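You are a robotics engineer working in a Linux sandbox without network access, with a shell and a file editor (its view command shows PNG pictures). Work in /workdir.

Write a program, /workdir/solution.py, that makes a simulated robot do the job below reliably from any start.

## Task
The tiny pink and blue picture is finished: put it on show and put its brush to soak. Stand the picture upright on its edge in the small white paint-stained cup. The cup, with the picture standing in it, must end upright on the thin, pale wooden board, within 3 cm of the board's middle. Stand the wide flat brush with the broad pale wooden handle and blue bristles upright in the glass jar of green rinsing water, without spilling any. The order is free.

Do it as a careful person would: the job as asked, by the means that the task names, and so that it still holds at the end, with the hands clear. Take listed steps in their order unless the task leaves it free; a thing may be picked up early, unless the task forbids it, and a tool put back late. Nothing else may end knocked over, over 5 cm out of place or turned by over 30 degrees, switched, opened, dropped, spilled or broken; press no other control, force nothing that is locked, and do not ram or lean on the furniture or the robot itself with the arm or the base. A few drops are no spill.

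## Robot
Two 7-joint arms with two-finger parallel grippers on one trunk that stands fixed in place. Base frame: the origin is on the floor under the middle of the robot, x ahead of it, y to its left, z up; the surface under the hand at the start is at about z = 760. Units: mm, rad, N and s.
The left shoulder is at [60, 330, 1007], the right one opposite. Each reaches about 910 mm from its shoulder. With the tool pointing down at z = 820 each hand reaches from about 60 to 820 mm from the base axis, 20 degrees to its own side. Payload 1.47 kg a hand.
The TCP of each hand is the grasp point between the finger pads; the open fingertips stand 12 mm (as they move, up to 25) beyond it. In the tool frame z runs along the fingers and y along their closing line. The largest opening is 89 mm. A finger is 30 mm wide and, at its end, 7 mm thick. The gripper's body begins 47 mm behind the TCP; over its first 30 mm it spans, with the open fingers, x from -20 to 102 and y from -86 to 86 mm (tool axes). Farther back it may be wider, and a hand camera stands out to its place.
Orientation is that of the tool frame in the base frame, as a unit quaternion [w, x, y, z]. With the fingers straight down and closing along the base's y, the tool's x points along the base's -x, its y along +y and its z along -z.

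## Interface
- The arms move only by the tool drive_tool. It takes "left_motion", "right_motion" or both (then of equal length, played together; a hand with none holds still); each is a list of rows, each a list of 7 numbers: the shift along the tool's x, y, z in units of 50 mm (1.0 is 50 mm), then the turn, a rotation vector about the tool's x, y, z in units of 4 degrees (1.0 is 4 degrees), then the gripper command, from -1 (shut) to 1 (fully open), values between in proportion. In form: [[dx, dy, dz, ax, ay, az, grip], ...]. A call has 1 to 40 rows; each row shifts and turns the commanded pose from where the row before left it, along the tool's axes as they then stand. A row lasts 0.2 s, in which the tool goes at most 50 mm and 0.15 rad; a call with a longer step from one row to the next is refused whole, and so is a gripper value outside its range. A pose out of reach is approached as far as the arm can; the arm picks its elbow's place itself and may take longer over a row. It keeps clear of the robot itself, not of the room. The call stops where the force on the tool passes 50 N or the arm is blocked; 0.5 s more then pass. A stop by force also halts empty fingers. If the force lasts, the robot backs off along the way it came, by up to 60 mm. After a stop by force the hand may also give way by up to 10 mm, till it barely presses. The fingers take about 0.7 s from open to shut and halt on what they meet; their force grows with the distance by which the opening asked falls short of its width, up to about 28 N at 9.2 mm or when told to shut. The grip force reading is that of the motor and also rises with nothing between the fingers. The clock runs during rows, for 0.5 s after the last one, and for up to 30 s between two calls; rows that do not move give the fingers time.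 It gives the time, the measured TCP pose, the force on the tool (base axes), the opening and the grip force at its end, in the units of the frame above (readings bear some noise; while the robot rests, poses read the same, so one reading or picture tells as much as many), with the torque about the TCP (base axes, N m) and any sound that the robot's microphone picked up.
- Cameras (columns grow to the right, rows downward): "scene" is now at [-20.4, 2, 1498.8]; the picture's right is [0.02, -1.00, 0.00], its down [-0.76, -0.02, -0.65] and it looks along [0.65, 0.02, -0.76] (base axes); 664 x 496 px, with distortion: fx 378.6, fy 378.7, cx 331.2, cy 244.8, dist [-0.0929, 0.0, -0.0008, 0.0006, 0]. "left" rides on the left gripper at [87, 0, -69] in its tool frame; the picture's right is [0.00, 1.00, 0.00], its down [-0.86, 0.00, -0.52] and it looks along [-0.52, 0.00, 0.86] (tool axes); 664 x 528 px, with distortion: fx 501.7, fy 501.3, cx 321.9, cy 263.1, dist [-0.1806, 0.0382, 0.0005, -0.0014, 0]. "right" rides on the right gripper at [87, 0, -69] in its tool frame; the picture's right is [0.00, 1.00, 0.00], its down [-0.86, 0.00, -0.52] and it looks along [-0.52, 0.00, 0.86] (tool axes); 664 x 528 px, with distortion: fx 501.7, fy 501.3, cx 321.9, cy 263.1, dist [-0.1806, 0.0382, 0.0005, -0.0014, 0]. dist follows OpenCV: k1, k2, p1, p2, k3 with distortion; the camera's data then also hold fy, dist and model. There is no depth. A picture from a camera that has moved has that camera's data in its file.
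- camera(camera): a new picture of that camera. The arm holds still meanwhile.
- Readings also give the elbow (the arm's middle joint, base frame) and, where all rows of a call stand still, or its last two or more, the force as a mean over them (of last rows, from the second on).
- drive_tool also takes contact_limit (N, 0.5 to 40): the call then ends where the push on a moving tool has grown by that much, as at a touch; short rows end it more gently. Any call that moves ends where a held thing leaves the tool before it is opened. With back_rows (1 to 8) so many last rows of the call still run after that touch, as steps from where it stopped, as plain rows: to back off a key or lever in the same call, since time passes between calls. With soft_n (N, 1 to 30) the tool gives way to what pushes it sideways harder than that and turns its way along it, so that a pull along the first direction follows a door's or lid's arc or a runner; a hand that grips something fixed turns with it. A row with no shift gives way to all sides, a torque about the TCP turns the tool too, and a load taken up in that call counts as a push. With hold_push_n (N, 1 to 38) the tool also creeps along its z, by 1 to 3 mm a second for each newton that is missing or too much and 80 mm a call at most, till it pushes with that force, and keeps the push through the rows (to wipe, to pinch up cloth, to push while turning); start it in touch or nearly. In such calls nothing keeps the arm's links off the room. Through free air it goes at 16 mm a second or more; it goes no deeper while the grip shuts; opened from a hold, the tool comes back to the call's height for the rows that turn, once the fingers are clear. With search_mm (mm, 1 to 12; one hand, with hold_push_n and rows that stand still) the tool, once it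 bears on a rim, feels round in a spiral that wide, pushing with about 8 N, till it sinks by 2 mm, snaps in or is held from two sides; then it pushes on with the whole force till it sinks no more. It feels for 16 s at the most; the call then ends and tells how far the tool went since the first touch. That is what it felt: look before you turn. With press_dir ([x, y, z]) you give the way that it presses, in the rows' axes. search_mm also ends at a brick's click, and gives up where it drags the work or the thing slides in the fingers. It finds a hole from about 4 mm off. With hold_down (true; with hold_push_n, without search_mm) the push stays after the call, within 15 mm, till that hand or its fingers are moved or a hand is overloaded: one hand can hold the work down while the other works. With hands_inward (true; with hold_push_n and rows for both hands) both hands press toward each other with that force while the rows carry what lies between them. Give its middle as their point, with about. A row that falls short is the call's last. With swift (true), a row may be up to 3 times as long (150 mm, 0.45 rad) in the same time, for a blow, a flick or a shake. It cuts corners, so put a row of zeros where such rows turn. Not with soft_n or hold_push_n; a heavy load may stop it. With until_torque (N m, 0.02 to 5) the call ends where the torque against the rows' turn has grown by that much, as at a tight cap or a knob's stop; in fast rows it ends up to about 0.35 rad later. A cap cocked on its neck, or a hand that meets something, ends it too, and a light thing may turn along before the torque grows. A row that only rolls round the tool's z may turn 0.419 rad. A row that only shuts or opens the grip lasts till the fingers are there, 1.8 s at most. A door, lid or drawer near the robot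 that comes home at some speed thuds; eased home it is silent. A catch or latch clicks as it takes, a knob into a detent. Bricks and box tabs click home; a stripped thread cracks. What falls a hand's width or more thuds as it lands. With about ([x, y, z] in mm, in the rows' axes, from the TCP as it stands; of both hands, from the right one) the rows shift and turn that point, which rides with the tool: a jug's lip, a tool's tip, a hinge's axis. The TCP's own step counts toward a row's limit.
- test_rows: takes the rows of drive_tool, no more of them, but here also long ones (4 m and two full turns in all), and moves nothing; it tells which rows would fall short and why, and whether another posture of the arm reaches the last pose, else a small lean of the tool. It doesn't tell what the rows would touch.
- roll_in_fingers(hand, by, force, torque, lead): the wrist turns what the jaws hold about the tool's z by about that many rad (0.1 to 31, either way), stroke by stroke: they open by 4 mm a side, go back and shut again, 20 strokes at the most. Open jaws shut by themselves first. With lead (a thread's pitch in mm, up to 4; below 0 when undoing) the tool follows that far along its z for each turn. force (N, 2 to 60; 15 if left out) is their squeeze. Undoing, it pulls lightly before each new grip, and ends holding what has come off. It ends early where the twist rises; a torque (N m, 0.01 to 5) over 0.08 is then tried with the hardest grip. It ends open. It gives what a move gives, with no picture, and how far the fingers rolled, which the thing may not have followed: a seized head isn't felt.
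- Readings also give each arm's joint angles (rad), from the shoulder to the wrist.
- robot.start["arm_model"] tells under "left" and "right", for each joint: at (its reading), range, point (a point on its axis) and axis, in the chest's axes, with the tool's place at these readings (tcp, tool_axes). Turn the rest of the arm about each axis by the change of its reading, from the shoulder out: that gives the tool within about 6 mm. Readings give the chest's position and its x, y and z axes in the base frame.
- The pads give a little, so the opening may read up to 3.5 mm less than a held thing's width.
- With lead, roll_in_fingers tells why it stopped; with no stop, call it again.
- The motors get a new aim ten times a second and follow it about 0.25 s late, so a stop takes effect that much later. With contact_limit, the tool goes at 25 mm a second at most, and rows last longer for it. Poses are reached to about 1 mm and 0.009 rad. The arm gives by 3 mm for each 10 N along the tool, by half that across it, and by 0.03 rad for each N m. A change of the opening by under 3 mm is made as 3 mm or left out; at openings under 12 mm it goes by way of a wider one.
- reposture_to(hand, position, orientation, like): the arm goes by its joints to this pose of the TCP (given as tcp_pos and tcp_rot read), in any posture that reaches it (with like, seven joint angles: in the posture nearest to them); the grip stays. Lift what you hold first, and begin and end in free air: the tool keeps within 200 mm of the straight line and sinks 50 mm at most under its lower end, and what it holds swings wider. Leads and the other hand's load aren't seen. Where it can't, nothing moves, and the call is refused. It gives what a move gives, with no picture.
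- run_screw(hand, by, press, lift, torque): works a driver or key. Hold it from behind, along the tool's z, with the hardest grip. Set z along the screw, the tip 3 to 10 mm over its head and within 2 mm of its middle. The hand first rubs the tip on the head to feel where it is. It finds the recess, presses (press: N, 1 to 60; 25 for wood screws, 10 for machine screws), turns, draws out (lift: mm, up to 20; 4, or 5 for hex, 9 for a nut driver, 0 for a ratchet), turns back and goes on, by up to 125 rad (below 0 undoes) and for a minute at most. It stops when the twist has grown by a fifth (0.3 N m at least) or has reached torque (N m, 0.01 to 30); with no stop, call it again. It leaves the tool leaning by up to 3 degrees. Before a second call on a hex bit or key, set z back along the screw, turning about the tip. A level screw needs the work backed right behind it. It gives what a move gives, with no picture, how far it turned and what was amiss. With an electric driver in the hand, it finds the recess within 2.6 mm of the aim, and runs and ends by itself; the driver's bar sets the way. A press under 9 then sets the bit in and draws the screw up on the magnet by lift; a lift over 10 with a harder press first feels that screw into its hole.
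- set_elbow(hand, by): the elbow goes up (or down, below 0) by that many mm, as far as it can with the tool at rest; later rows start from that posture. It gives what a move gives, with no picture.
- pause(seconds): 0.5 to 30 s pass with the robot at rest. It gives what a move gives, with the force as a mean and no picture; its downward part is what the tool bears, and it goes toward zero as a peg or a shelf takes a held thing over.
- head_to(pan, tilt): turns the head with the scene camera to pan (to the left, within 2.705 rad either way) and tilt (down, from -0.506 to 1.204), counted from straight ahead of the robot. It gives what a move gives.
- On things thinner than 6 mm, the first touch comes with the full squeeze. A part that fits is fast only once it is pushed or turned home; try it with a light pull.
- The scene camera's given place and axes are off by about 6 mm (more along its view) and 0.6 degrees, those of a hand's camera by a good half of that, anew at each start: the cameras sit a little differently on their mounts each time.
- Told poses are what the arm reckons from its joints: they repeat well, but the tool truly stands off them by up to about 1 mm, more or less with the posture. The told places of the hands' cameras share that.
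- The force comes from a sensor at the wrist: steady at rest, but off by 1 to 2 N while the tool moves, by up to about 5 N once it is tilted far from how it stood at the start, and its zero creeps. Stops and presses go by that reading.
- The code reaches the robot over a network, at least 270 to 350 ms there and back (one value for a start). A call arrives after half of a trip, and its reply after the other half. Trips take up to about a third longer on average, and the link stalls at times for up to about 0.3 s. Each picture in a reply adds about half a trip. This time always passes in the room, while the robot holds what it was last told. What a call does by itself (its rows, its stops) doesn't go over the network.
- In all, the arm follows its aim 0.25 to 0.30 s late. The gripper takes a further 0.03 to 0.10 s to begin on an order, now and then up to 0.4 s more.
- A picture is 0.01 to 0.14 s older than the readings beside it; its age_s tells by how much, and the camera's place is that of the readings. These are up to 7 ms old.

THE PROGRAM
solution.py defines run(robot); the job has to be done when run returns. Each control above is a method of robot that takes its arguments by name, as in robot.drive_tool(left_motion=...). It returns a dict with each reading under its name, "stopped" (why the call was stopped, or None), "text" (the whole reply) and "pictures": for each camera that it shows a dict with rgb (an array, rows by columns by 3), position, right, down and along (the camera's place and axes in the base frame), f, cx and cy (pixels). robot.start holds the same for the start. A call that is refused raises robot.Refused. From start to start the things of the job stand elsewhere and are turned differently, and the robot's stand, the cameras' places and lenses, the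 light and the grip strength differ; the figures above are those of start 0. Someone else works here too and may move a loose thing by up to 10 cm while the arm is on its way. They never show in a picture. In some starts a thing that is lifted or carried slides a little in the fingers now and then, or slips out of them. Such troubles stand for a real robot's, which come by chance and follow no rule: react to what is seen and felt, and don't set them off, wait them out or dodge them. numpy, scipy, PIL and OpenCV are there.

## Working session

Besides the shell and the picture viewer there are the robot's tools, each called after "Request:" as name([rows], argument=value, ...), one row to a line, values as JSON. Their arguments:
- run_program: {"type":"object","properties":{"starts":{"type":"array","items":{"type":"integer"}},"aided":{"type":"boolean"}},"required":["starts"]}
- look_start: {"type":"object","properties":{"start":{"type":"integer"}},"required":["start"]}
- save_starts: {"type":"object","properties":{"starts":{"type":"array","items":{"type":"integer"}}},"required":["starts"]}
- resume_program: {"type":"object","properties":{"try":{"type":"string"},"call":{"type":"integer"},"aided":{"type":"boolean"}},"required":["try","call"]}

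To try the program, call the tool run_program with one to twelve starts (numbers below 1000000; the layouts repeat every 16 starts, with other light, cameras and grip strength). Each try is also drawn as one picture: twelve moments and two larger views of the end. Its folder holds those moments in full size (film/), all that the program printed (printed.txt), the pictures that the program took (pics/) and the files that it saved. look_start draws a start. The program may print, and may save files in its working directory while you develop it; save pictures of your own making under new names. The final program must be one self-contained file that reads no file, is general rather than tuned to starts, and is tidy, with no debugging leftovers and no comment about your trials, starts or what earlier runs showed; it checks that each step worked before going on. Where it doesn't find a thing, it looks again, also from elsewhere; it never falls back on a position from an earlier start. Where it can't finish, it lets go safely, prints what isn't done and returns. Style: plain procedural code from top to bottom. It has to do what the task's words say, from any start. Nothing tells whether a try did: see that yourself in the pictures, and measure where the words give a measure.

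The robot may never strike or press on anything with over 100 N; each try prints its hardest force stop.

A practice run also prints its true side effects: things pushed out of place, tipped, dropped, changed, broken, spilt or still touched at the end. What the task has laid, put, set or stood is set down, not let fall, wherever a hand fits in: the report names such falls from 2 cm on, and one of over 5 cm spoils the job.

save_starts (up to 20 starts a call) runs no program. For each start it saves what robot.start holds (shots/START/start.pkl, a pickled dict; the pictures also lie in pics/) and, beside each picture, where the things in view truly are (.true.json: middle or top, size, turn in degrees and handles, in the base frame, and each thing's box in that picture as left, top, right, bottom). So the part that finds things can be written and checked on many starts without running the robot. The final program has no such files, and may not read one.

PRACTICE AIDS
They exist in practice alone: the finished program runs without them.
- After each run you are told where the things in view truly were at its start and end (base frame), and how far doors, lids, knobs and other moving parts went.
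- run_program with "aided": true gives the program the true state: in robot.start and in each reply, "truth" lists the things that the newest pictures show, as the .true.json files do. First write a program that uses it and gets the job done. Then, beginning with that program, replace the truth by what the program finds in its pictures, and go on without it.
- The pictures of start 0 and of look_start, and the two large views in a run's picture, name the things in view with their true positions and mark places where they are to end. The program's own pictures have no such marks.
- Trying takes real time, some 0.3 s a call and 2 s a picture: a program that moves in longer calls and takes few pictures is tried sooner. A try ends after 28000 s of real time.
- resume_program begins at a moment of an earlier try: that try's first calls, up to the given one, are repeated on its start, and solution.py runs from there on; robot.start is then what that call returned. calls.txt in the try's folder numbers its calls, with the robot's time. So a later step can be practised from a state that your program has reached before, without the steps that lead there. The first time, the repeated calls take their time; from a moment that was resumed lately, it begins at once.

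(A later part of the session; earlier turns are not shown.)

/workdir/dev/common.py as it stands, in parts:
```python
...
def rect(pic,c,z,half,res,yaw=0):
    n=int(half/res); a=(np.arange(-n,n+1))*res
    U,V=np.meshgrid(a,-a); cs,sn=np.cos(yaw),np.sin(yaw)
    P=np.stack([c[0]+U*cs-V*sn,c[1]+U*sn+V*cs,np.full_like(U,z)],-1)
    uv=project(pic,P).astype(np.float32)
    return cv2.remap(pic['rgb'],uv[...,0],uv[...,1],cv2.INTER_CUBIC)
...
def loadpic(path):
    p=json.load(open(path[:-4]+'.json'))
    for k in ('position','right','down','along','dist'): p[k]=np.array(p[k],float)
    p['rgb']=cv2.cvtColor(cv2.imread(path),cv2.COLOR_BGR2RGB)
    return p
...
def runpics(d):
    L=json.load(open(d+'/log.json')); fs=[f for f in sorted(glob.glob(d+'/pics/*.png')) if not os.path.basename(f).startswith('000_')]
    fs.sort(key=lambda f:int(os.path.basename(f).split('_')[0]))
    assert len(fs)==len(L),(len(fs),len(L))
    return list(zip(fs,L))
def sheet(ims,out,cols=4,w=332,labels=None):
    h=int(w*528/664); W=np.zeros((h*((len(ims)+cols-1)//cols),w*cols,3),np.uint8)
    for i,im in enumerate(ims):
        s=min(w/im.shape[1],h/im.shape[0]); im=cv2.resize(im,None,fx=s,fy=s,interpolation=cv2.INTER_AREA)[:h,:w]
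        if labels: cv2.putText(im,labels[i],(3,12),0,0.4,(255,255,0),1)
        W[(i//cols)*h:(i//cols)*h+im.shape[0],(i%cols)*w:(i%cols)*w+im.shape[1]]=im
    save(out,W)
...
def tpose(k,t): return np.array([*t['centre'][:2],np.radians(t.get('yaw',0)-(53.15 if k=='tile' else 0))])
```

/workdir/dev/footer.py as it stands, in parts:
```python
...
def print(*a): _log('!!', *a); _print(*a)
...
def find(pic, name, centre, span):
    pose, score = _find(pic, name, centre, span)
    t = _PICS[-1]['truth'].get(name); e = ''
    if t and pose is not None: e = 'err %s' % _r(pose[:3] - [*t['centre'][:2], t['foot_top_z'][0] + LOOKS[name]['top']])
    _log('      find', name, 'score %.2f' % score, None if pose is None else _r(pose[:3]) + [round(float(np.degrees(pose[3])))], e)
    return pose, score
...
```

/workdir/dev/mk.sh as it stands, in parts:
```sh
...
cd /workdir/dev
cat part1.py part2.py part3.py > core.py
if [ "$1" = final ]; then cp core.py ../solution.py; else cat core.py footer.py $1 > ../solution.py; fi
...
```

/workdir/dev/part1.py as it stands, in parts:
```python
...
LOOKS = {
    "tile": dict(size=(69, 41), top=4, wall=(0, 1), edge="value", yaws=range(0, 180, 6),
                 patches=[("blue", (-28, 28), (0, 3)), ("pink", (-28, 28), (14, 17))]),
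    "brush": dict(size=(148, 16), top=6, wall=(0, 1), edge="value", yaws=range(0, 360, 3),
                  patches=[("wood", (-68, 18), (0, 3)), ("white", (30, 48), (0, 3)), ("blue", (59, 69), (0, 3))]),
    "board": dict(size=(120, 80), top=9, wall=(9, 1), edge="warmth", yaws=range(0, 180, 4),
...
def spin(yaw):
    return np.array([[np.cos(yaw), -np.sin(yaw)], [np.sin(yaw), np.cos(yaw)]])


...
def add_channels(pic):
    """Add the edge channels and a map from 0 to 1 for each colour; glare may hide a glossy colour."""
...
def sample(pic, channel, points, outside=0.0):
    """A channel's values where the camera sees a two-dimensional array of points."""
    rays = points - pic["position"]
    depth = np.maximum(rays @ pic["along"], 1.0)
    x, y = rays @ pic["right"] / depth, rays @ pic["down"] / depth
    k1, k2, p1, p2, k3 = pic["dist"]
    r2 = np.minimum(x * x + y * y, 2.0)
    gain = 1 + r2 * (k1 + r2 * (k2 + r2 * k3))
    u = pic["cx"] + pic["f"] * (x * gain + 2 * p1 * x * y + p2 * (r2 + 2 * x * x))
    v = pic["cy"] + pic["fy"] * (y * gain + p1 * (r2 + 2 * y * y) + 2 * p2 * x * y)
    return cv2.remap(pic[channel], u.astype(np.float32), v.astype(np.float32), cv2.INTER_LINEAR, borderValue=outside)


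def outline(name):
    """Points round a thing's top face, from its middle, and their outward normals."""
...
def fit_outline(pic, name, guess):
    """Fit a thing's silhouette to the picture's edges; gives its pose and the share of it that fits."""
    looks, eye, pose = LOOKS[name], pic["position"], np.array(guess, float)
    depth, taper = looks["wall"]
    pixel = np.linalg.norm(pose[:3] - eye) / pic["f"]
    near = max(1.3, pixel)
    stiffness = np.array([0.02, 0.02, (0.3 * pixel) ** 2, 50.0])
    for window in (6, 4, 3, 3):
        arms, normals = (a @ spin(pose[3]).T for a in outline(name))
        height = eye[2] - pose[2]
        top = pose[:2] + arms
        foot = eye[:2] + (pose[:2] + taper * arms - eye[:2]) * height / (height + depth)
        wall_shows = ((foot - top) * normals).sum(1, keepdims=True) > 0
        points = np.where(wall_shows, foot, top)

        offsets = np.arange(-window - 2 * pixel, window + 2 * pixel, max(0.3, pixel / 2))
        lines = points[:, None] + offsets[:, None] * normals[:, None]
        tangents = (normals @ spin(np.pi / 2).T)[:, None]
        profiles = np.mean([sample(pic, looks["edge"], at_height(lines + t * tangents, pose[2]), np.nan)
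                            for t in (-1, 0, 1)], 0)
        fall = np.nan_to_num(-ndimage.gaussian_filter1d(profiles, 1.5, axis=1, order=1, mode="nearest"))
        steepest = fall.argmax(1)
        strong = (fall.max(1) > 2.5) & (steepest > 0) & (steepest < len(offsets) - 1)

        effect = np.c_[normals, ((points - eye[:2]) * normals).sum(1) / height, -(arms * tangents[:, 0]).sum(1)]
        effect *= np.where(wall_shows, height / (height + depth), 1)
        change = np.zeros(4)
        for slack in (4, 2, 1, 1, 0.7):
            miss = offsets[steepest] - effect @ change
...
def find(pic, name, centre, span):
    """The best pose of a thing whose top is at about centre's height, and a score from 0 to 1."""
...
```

View /workdir/dev/m1.png

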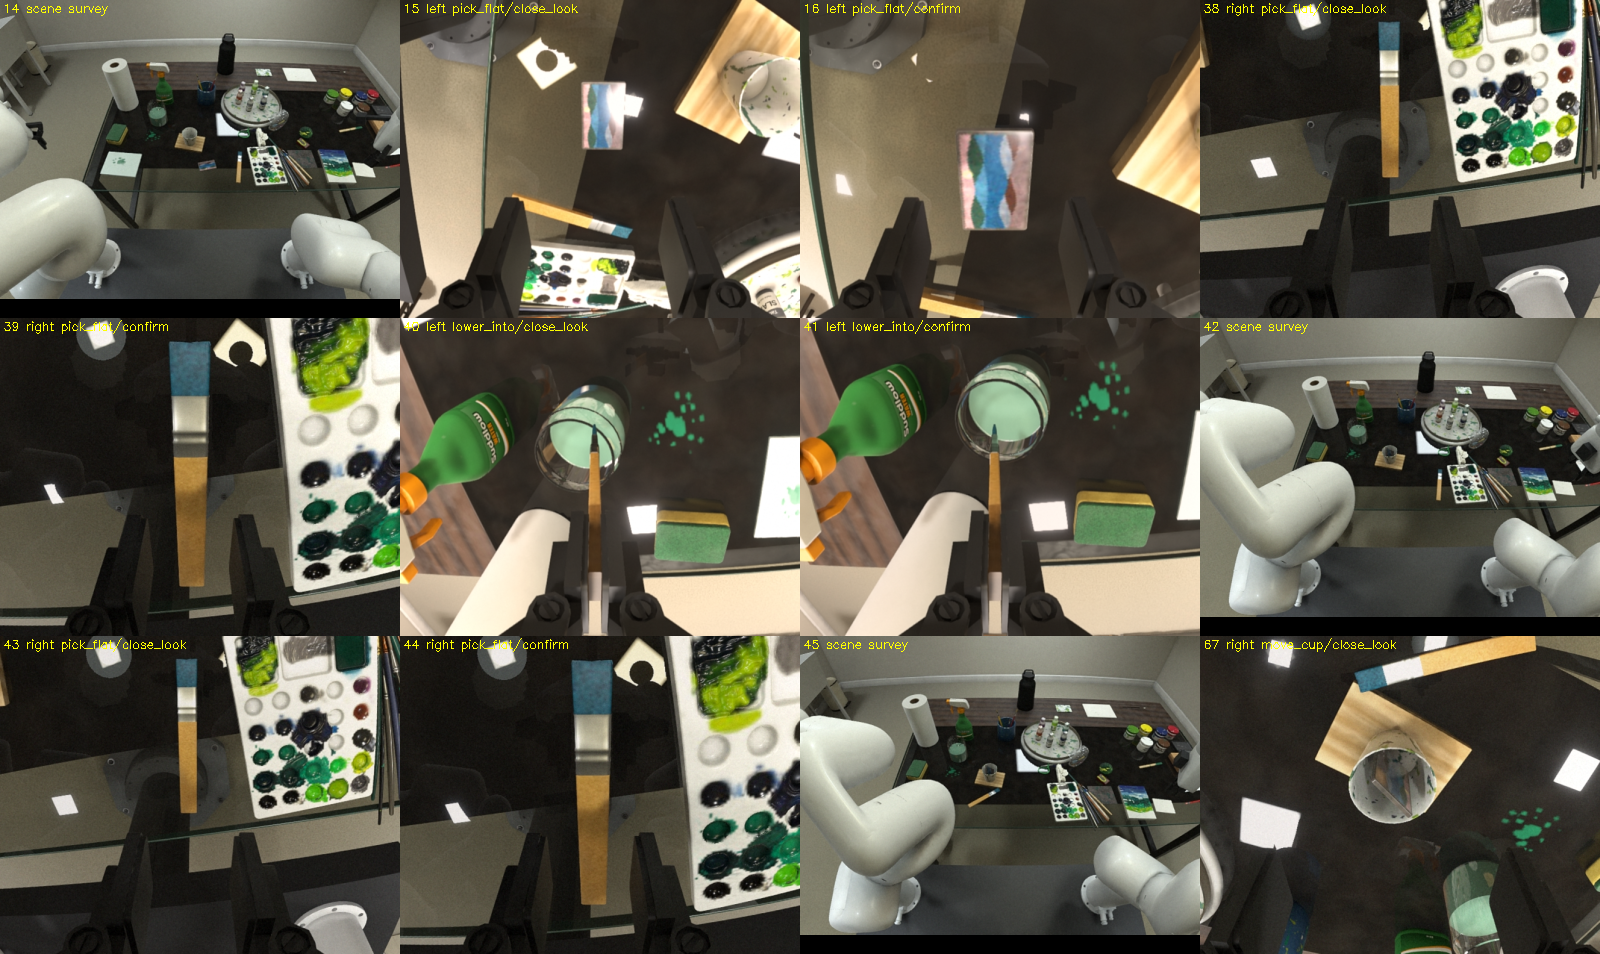

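```bash
cd /workdir; python dev/summ.py 009 010_start1 010_start2 010_start3 010_start4 010_start6 -s | tail -n +10 | sed 's/010_start//g; s/009_start//g' | cut -c1-150; for s in 1 11 14 2 4; do echo == $s; grep -B7 -A9 "Setback" runs/010_start$s/log.txt | grep "truth\|Setback\|confirm\|find\|grip" | cut -c1-130|head -8; done
```

```text
('cup_on_board/close_look', 'board', 'true') 18 med 0.32 min [(0.24, '0:38'), (0.27, '6:35')] maxerr 2.3
('cup_on_board/close_look', 'cup', 'true') 18 med 0.70 min [(0.38, '7:54'), (0.41, '7:20')] maxerr 2.1
('lower_into/close_look', 'cup', 'true') 9 med 0.65 min [(0.37, '7:25'), (0.62, '4:28')] maxerr 1.9
('lower_into/close_look', 'jar', 'true') 9 med 0.57 min [(0.43, '0:29'), (0.46, '2:29')] maxerr 2.6
('lower_into/confirm', 'cup', 'true') 18 med 0.58 min [(0.31, '6:22'), (0.32, '7:27')] maxerr 2.6
('lower_into/confirm', 'jar', 'true') 18 med 0.52 min [(0.42, '14:32'), (0.43, '14:31')] maxerr 2.7
('move_cup/close_look', 'board', 'true') 11 med 1.00 min [(0.49, '14:12'), (0.5, '14:7')] maxerr 3.5
('move_cup/close_look', 'cup', 'true') 11 med 0.83 min [(0.65, '0:8'), (0.76, '4:16')] maxerr 3.2
('move_cup/confirm', 'board', 'true') 10 med 0.32 min [(0.2, '14:10'), (0.22, '14:15')] maxerr 4.7
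('move_cup/confirm', 'cup', 'false') 1 max [(0.02, '2:9')]
('move_cup/confirm', 'cup', 'true') 10 med 0.78 min [(0.67, '0:9'), (0.67, '11:9')] maxerr 2.8
('need/seek', 'board', 'true') 2 med 0.42 min [(0.41, '7:52'), (0.43, '7:18')] maxerr 1.3
('need/seek', 'cup', 'false') 6 max [(0.11, '4:12'), (0.18, '4:9')]
('need/seek', 'cup', 'true') 7 med 0.67 min [(0.6, '0:40'), (0.64, '0:35')] maxerr 2.8
('pick_flat/close_look', 'brush', 'true') 9 med 1.00 min [(1.0, '0:27'), (1.0, '7:38')] maxerr 1.9
('pick_flat/close_look', 'tile', 'true') 12 med 0.84 min [(0.54, '4:23'), (0.56, '14:20')] maxerr 6.6
('pick_flat/confirm', 'brush', 'true') 9 med 1.00 min [(0.78, '1:30'), (0.84, '6:27')] maxerr 2.2
('pick_flat/confirm', 'tile', 'false') 1 max [(0.04, '11:16')]
('pick_flat/confirm', 'tile', 'true') 11 med 0.64 min [(0.38, '4:24'), (0.46, '4:27')] maxerr 5.1
('scene survey', 'board', 'true') 104 med 0.45 min [(0.27, '2:18'), (0.27, '2:24')] maxerr 14.0
('scene survey', 'brush', 'false') 41 max [(0.09, '11:38'), (0.11, '11:36')]
('scene survey', 'brush', 'true') 50 med 1.00 min [(0.58, '3:20'), (0.59, '3:11')] maxerr 11.3
('scene survey', 'cup', 'false') 18 max [(0.54, '4:22'), (0.6, '4:25')]
('scene survey', 'cup', 'true') 177 med 0.35 min [(0.21, '1:26'), (0.21, '1:34')] maxerr 19.8
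('scene survey', 'jar', 'true') 90 med 0.68 min [(0.26, '4:42'), (0.27, '4:42')] maxerr 13.4
('scene survey', 'tile', 'false') 54 max [(0.14, '11:23'), (0.14, '11:33')]
('scene survey', 'tile', 'true') 32 med 0.96 min [(0.47, '3:14'), (0.48, '3:11')] maxerr 11.8
('seek/close_look', 'board', 'true') 2 med 0.46 min [(0.45, '7:53'), (0.46, '7:19')] maxerr 1.4
('seek/close_look', 'cup', 'true') 15 med 0.40 min [(0.37, '7:30'), (0.37, '7:32')] maxerr 1.8
('stands_inside', 'cup', 'true') 25 med 0.66 min [(0.5, '6:37'), (0.54, '6:24')] maxerr 2.7
('stands_inside', 'jar', 'true') 24 med 0.39 min [(0.14, '6:39'), (0.27, '4:41')] maxerr 17.0
('survey/calibrate', 'board', 'true') 15 med 1.00 min [(0.73, '1:4'), (0.87, '4:1')] maxerr 7.4
('survey/calibrate', 'brush', 'true') 21 med 1.00 min [(0.69, '6:2'), (0.76, '4:5')] maxerr 6.9
('survey/calibrate', 'cup', 'true') 18 med 0.82 min [(0.58, '2:1'), (0.62, '2:4')] maxerr 4.9
('survey/calibrate', 'tile', 'true') 12 med 0.65 min [(0.6, '7:8'), (0.61, '0:6')] maxerr 3.7
== 1
      find tile score 0.95 [367.1, 38.1, 763.2, 74] err [0.1, 1.1, -0.8]
53   PIC 19 right pick_flat/confirm
      truth tile [411.0, -3.0, 762.0] tilt 0 yaw -56.0
      find tile score 0.77 [408.7, 1.5, 762.4, 70] err [-2.3, 4.5, -1.6]
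!! Setback: the tile is no longer in its place
      truth tile [428.0, -18.0, 762.0] tilt 0 yaw -58.0
      find board score 0.49 [525.1, 251.7, 770.8, 107] err [2.1, 9.7, 1.8]
      find cup score 0.44 [534.8, 256.2, 819.4, 0] err [12.8, 13.2, -9.6]
== 11
      find tile score 0.92 [346.2, -80.5, 764.1, 156] err [1.2, 0.5, 0.1]
46   PIC 16 right pick_flat/confirm
      truth tile [359.0, -141.0, 762.0] tilt 0 yaw -157.0
      find tile score 0.04 [346.8, -122.6, 761.7, 150] err [-12.2, 18.4, -2.3]
!! Setback: the tile is no longer in its place
      truth tile [364.0, -163.0, 762.0] tilt 0 yaw -164.0
      find board score 0.47 [557.8, -20.6, 768.5, 76] err [-0.2, -7.6, -0.5]
      find cup score 0.46 [565.6, -21.1, 820.7, 0] err [3.6, -7.1, -8.3]
== 14
27 66.1 move_cup/grip/set_fingers L [450.7, 126.7, 818.5] w 61.6 12.4 F [-0.4, 0.4, 3.5] q7 -0.833  
31   PIC 10 left move_cup/confirm
      truth cup [383.0, -74.0, 817.0] tilt 0 yaw 93.0
      find board score 0.20 [384.7, -74.9, 768.1, 104] err [-0.3, 1.1, -0.9]
!! Setback: the board is no longer in its place
== 2
      find cup score 0.83 [413.2, -20.0, 821.3, 0] err [0.2, -2.0, 1.3]
25   PIC 9 left move_cup/confirm
      truth cup [488.0, -50.0, 790.0] tilt 0 yaw -3.0
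      find cup score 0.02 [371.5, 22.4, 823.6, 0] err [-116.5, 72.4, 3.6]
!! Setback: the cup is no longer in its place
      find board score 0.64 [455.0, 246.1, 765.2, 4] err [-7.0, 4.1, -3.8]
      find cup score 0.89 [473.6, -46.0, 822.5, 0] err [-14.4, 4.0, 2.5]
      find jar score 0.74 [527.1, 53.9, 815.6, 0] err [-12.9, 2.9, -0.4]
== 4
68   PIC 24 right pick_flat/confirm
      find tile score 0.38 [353.8, 98.4, 766.0, 3] err [0.8, 2.4, 2.0]
72 169.9 pick_flat/grip/set_fingers R [341.3, 98.1, 784.4] w 0.0 22.7 F [0.4, 0.1, 0.6] q7 -2.264  
73 171.4 pick_flat/grip/set_fingers R [341.0, 97.5, 784.0] w 56.6 0.0 F [0.1, 0.0, 0.1] q7 -2.264  
!! Setback: the right hand did not get hold of the tile
      truth tile [409.0, 171.0, 762.0] tilt 0 yaw -123.0
      find board score 0.42 [530.5, 117.2, 770.2, 126] err [13.5, -2.8, 1.2]
      find cup score 0.60 [539.6, 121.1, 819.4, 0] err [20.6, -0.9, -9.6]
```

```bash
cd /workdir/dev; python - <<'E'
from common import *
ims=[];labs=[]
for d,i in (('010_start14',10),('010_start14',13),('009_start0',10),('010_start1',10),('010_start2',13),('010_start3',10),('010_start4',13),('010_start6',10)):
    R=runpics('../runs/'+d)
    c=[j for j,(f,l) in enumerate(R) if l['tag']=='move_cup/confirm']
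    j=min(c[1:],key=lambda j:abs(j-i)); ims.append(loadpic(R[j][0])['rgb']); labs.append(f'{d} {j}')
sheet(ims,'m1.png',cols=4,w=400,labels=labs)
E
```

```text
(no output)
```

View /workdir/dev/m1.png

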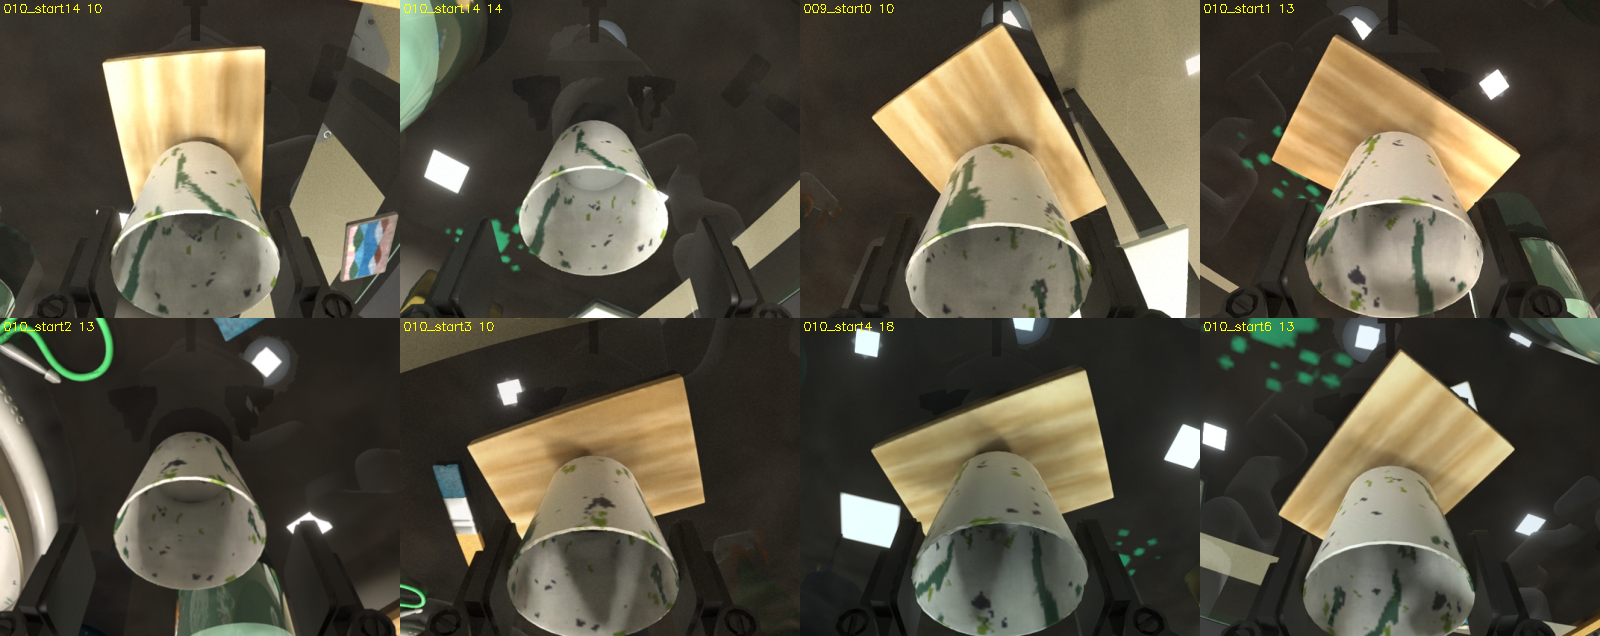

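```bash
cd /workdir/dev; grep -h "find cup" ../runs/010_start4/log.txt | head -14 | cut -c1-110; python - <<'E'
from common import *
ims=[];labs=[]
for d,i in (('010_start4',0),('010_start4',22),('010_start5',14),('010_start1',26)):
    R=runpics('../runs/'+d); p=loadpic(R[i][0]); t=R[i][1]['truth'].get('cup')
    ims.append(cv2.resize(p['rgb'][90:290,200:500],None,fx=2.5,fy=2.5,interpolation=cv2.INTER_CUBIC)); labs.append(f"{d} {i} {t and t['centre']}")
sheet(ims,'m1.png',cols=2,w=750,labels=labs)
E
```

```text
      find cup score 0.24 [643.0, -69.3, 820.5, 0] err [12.0, -5.3, 0.5]
      find cup score 0.10 [389.8, 52.9, 820.6, 0] err [-241.2, 116.9, 0.6]
      find cup score 0.06 [430.7, 332.4, 818.9, 0] err [-200.3, 396.4, -1.1]
      find cup score 0.18 [431.8, -289.8, 812.3, 0] err [-199.2, -225.8, -7.7]
      find cup score 0.08 [280.3, -94.4, 820.1, 0] err [-350.7, -30.4, 0.1]
      find cup score 0.08 [280.3, 116.1, 816.8, 0] err [-350.7, 180.1, -3.2]
      find cup score 0.11 [413.2, -276.3, 823.7, 0] err [-217.8, -212.3, 3.7]
      find cup score 0.69 [630.8, -64.5, 818.7, 0] err [-0.2, -0.5, -1.3]
      find cup score 0.78 [632.7, -64.6, 821.8, 0] err [1.7, -0.6, 1.8]
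      find cup score 0.76 [631.3, -64.3, 822.4, 0] err [0.3, -0.3, 2.4]
      find cup score 0.85 [631.9, -64.2, 821.2, 0] err [0.9, -0.2, 1.2]
      find cup score 0.50 [538.8, 121.1, 819.9, 0] err [19.8, -0.9, -9.1]
      find cup score 0.41 [530.6, 119.1, 829.0, 0] err [11.6, -2.9, -0.0]
      find cup score 0.83 [520.1, 121.4, 830.6, 0] err [1.1, -0.6, 1.6]
```

View /workdir/dev/m1.png

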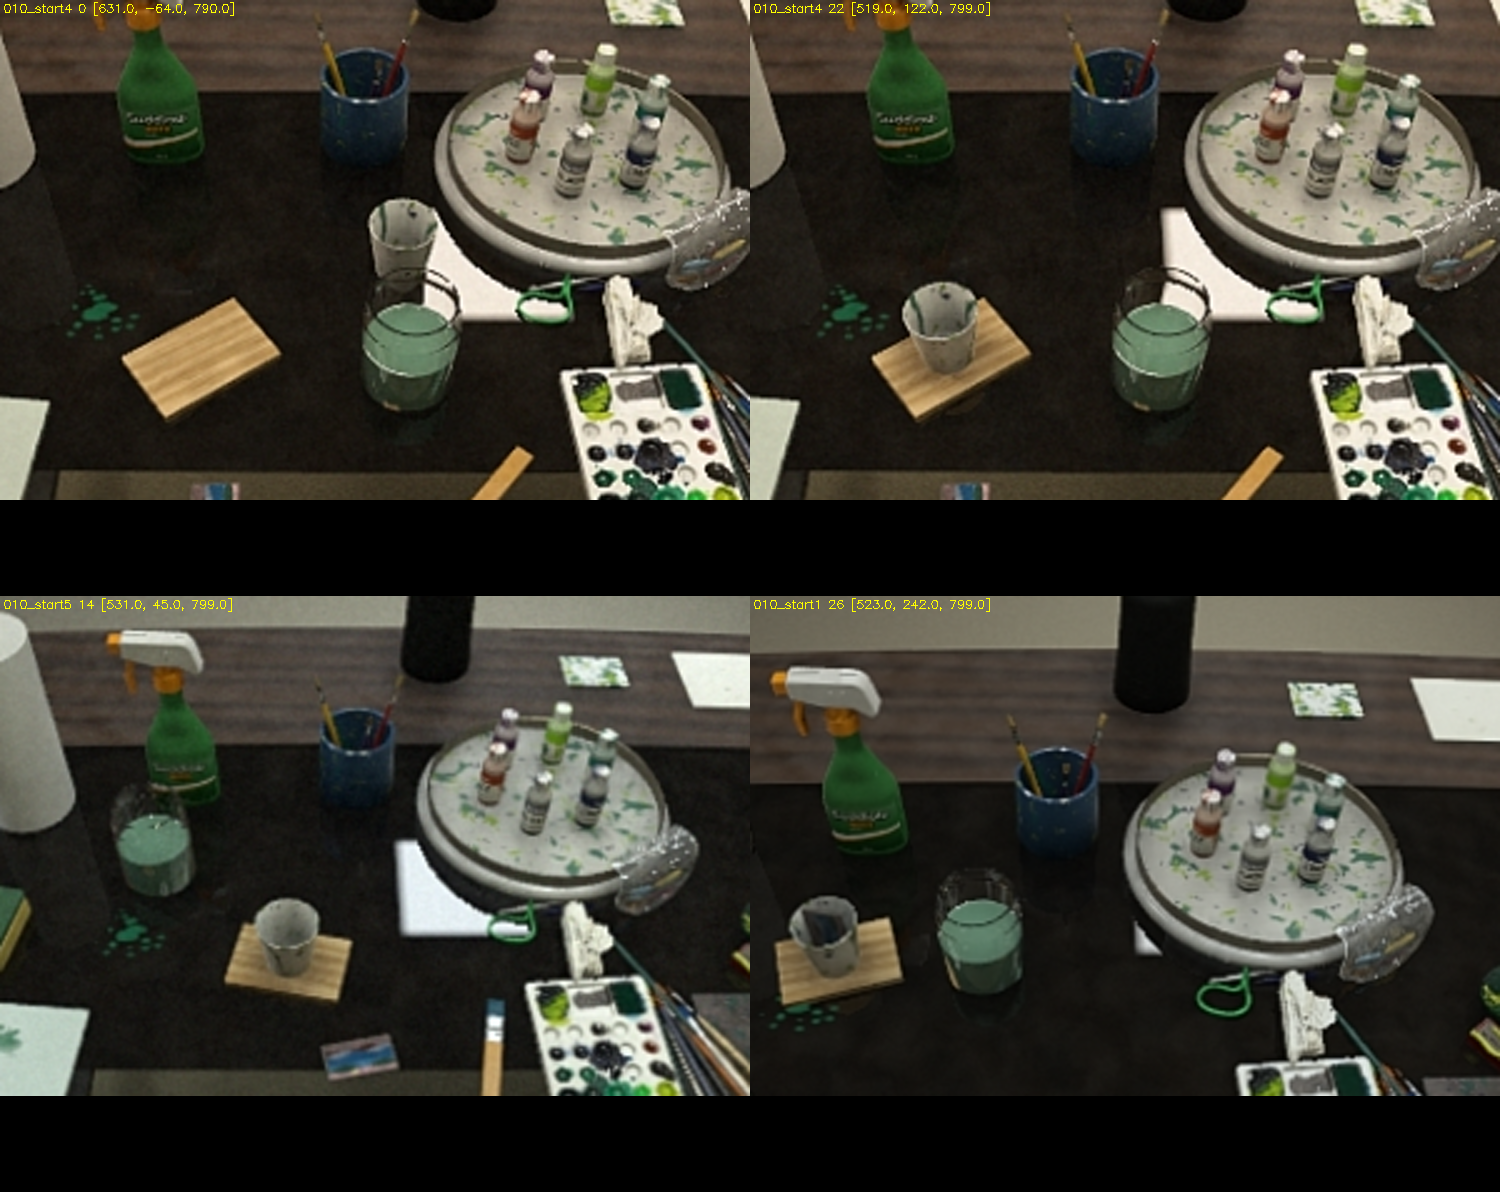

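```bash
cd /workdir/dev; python - <<'E'
s=open('part1.py').read()
s=s.replace('''        fall = np.nan_to_num(-ndimage.gaussian_filter1d(profiles, 1.5''','''        if looks.get("bridge"):
            profiles = ndimage.grey_closing(profiles, (1, 1 + int(looks["bridge"] / (offsets[1] - offsets[0]))))
        fall = np.nan_to_num(-ndimage.gaussian_filter1d(profiles, 1.5''')
s=s.replace("(0.3 * pixel) ** 2, 50.0])","pic.get('stiff') or (0.3 * pixel) ** 2, 50.0])")
open('part1.py','w').write(s)
E
cat > ev4.py <<'E'
from common import *
import part1 as V, sys, re, copy, collections
from scipy.spatial.transform import Rotation
from multiprocessing import Pool
cv2.setNumThreads(1)
BASE=copy.deepcopy(V.LOOKS)
VAR=eval(open('variants.txt').read())
def one(d):
    out=[]
    m=[l for l in open(d+'/log.txt') if l.strip().startswith('calibrate')]
    sh=eval(m[-1][m[-1].index('{'):],{'array':np.array})
    for i,(f,l) in enumerate(runpics(d)):
        if l['cam']=='scene' or 'calibrate' in l['tag'] or l['cam'] not in sh or i>70: continue
        pic=loadpic(f); w,x,y,z=l['tcp'][1]; R=Rotation.from_quat([x,y,z,w]).as_matrix()
        pic['position']=pic['position']+R@sh[l['cam']]; pic=V.add_channels(pic)
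        for k,t in l['truth'].items():
            if t.get('tilt',0)>5 or t['foot_top_z'][0]>771 or k not in VAR: continue
            c=np.array([*t['centre'][:2],t['foot_top_z'][0]+V.LOOKS[k]['top']])
            loc=R.T@(c-l['tcp'][0])
            if np.hypot(*loc[:2])>60: continue
            for vi,v in enumerate(VAR[k]):
                V.LOOKS[k]={**BASE[k],**v}; pic['stiff']=v.get('stiff')
                p,s=V.find(pic,k,c,40)
                out.append((k,vi,l['tag'].split('/')[-1]+('_b' if 'lower' in l['tag'] else '')+('_c' if 'move_cup' in l['tag'] else ''),s,99 if p is None else np.hypot(*(p[:2]-c[:2])),f"{d.split('/')[-1].replace('_start','/')}:{i}"))
    return out
ds=sorted(sum([glob.glob('../runs/'+a+'*') for a in sys.argv[1:]],[]))
R=sum(Pool(2).map(one,ds),[])
S=collections.defaultdict(list)
for k,vi,tag,s,e,n in R: S[(k,tag,vi)].append((s,e,n))
for key in sorted(S):
    v=S[key]; s=sorted(v); e=sorted(v,key=lambda a:-a[1])
    print(key,len(v),'score med %.2f min %.2f %s'%(np.median([a[0] for a in v]),s[0][0],s[0][2]),'| err med %.1f max'%np.median([a[1] for a in v]),[(round(float(a[1]),1),a[2]) for a in e[:2]])
E
cat > variants.txt <<'E'
{'jar':[{}, {'stiff':4}, {'stiff':4,'bridge':5}, {'stiff':4,'bridge':8}],
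 'tile':[{}, {'stiff':4}, {'stiff':4,'wall':(4,1),'size':(68,40)}, {'stiff':4,'wall':(4,1)}]}
E
time python ev4.py 009 010
```

```text
('jar', 'close_look_b', 0) 14 score med 0.49 min 0.43 010/5:48 | err med 0.9 max [(2.6, '010/3:25'), (2.2, '010/6:28')]
('jar', 'close_look_b', 1) 14 score med 0.54 min 0.43 010/5:40 | err med 1.7 max [(2.6, '010/3:25'), (2.0, '010/6:28')]
('jar', 'close_look_b', 2) 14 score med 0.56 min 0.36 010/4:36 | err med 1.7 max [(2.6, '010/3:25'), (2.2, '010/6:28')]
('jar', 'close_look_b', 3) 14 score med 0.41 min 0.24 010/4:36 | err med 1.5 max [(2.8, '010/4:36'), (2.5, '010/3:25')]
('jar', 'confirm_b', 0) 23 score med 0.49 min 0.28 010/4:38 | err med 2.0 max [(20.6, '010/4:38'), (15.0, '010/5:41')]
('jar', 'confirm_b', 1) 23 score med 0.50 min 0.39 010/5:59 | err med 1.6 max [(2.7, '010/2:31'), (2.7, '010/6:30')]
('jar', 'confirm_b', 2) 23 score med 0.56 min 0.28 010/4:38 | err med 1.6 max [(2.7, '010/2:31'), (2.7, '010/6:30')]
('jar', 'confirm_b', 3) 23 score med 0.37 min 0.10 010/4:37 | err med 1.7 max [(3.8, '010/4:37'), (3.4, '010/2:31')]
('jar', 'seek', 0) 1 score med 0.37 min 0.37 010/4:7 | err med 6.1 max [(6.1, '010/4:7')]
('jar', 'seek', 1) 1 score med 0.24 min 0.24 010/4:7 | err med 1.9 max [(1.9, '010/4:7')]
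('jar', 'seek', 2) 1 score med 0.18 min 0.18 010/4:7 | err med 1.9 max [(1.9, '010/4:7')]
('jar', 'seek', 3) 1 score med 0.11 min 0.11 010/4:7 | err med 2.9 max [(2.9, '010/4:7')]
('jar', 'stands_inside', 0) 24 score med 0.38 min 0.11 010/6:39 | err med 1.8 max [(16.5, '010/4:40'), (14.2, '010/6:32')]
('jar', 'stands_inside', 1) 24 score med 0.33 min 0.11 010/6:32 | err med 1.2 max [(26.4, '010/11:32'), (11.0, '010/6:32')]
('jar', 'stands_inside', 2) 24 score med 0.41 min 0.14 010/6:39 | err med 1.3 max [(12.4, '010/6:32'), (10.1, '010/6:39')]
('jar', 'stands_inside', 3) 24 score med 0.12 min 0.04 010/11:39 | err med 1.6 max [(27.0, '010/11:39'), (8.8, '010/6:32')]
('tile', 'close_look', 0) 14 score med 0.78 min 0.51 010/5:15 | err med 1.4 max [(7.0, '010/4:23'), (3.6, '010/14:20')]
('tile', 'close_look', 1) 14 score med 0.74 min 0.26 010/14:20 | err med 1.1 max [(2.7, '010/4:23'), (2.4, '010/4:26')]
('tile', 'close_look', 2) 14 score med 0.82 min 0.37 010/14:20 | err med 1.6 max [(3.1, '010/4:23'), (2.9, '010/4:26')]
('tile', 'close_look', 3) 14 score med 0.77 min 0.26 010/14:20 | err med 1.7 max [(3.4, '010/4:23'), (2.9, '010/14:20')]
('tile', 'confirm', 0) 13 score med 0.62 min 0.38 010/4:24 | err med 2.5 max [(5.1, '010/1:19'), (4.3, '010/5:16')]
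('tile', 'confirm', 1) 13 score med 0.63 min 0.31 010/6:19 | err med 1.4 max [(5.0, '010/1:19'), (3.3, '010/4:24')]
('tile', 'confirm', 2) 13 score med 0.70 min 0.36 010/14:21 | err med 2.2 max [(5.0, '010/1:19'), (3.5, '010/4:24')]
('tile', 'confirm', 3) 13 score med 0.62 min 0.30 010/14:21 | err med 2.3 max [(5.1, '010/1:19'), (3.9, '010/4:24')]
('tile', 'seek', 0) 1 score med 0.93 min 0.93 010/5:28 | err med 0.2 max [(0.2, '010/5:28')]
('tile', 'seek', 1) 1 score med 0.93 min 0.93 010/5:28 | err med 0.4 max [(0.4, '010/5:28')]
('tile', 'seek', 2) 1 score med 0.93 min 0.93 010/5:28 | err med 0.5 max [(0.5, '010/5:28')]
('tile', 'seek', 3) 1 score med 0.50 min 0.50 010/5:28 | err med 0.7 max [(0.7, '010/5:28')]
real	0m7.335s
user	0m10.995s
sys	0m1.640s
```

```bash
cd /workdir/dev; cat > rv.py <<'E'
from common import *
import part1 as V, sys
from scipy.spatial.transform import Rotation
ims=[];labs=[]
for a in sys.argv[1:]:
    k,r,i=a.replace('/','_start').split(':'); d='../runs/'+r; f,l=runpics(d)[int(i)]
    pic=loadpic(f)
    if l['cam']!='scene':
        m=[x for x in open(d+'/log.txt') if x.strip().startswith('calibrate')]
        sh=eval(m[-1][m[-1].index('{'):],{'array':np.array})
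        w,x,y,z=l['tcp'][1]; R=Rotation.from_quat([x,y,z,w]).as_matrix(); pic['position']=pic['position']+R@sh[l['cam']]
    t=l['truth'][k]; im=rect(pic,t['centre'],t['foot_top_z'][0]+V.LOOKS[k]['top'],60,0.3)
    pts,n=V.outline(k); pts=pts@V.spin(tpose(k,t)[2]).T
    for p in pts: cv2.circle(im,(int(200+p[0]/0.3),int(200-p[1]/0.3)),1,(255,0,0),-1)
    ims.append(im); labs.append(a)
sheet(ims,'m1.png',cols=4,w=450,labels=labs)
E
python rv.py jar:010/6:32 jar:010/11:32 jar:010/4:7 jar:010/4:38 jar:010/5:41 jar:010/3:25 jar:010/4:40 jar:010/2:31 tile:010/14:20 tile:010/14:21 tile:010/4:24 tile:010/6:19
```

```text
(no output)
```

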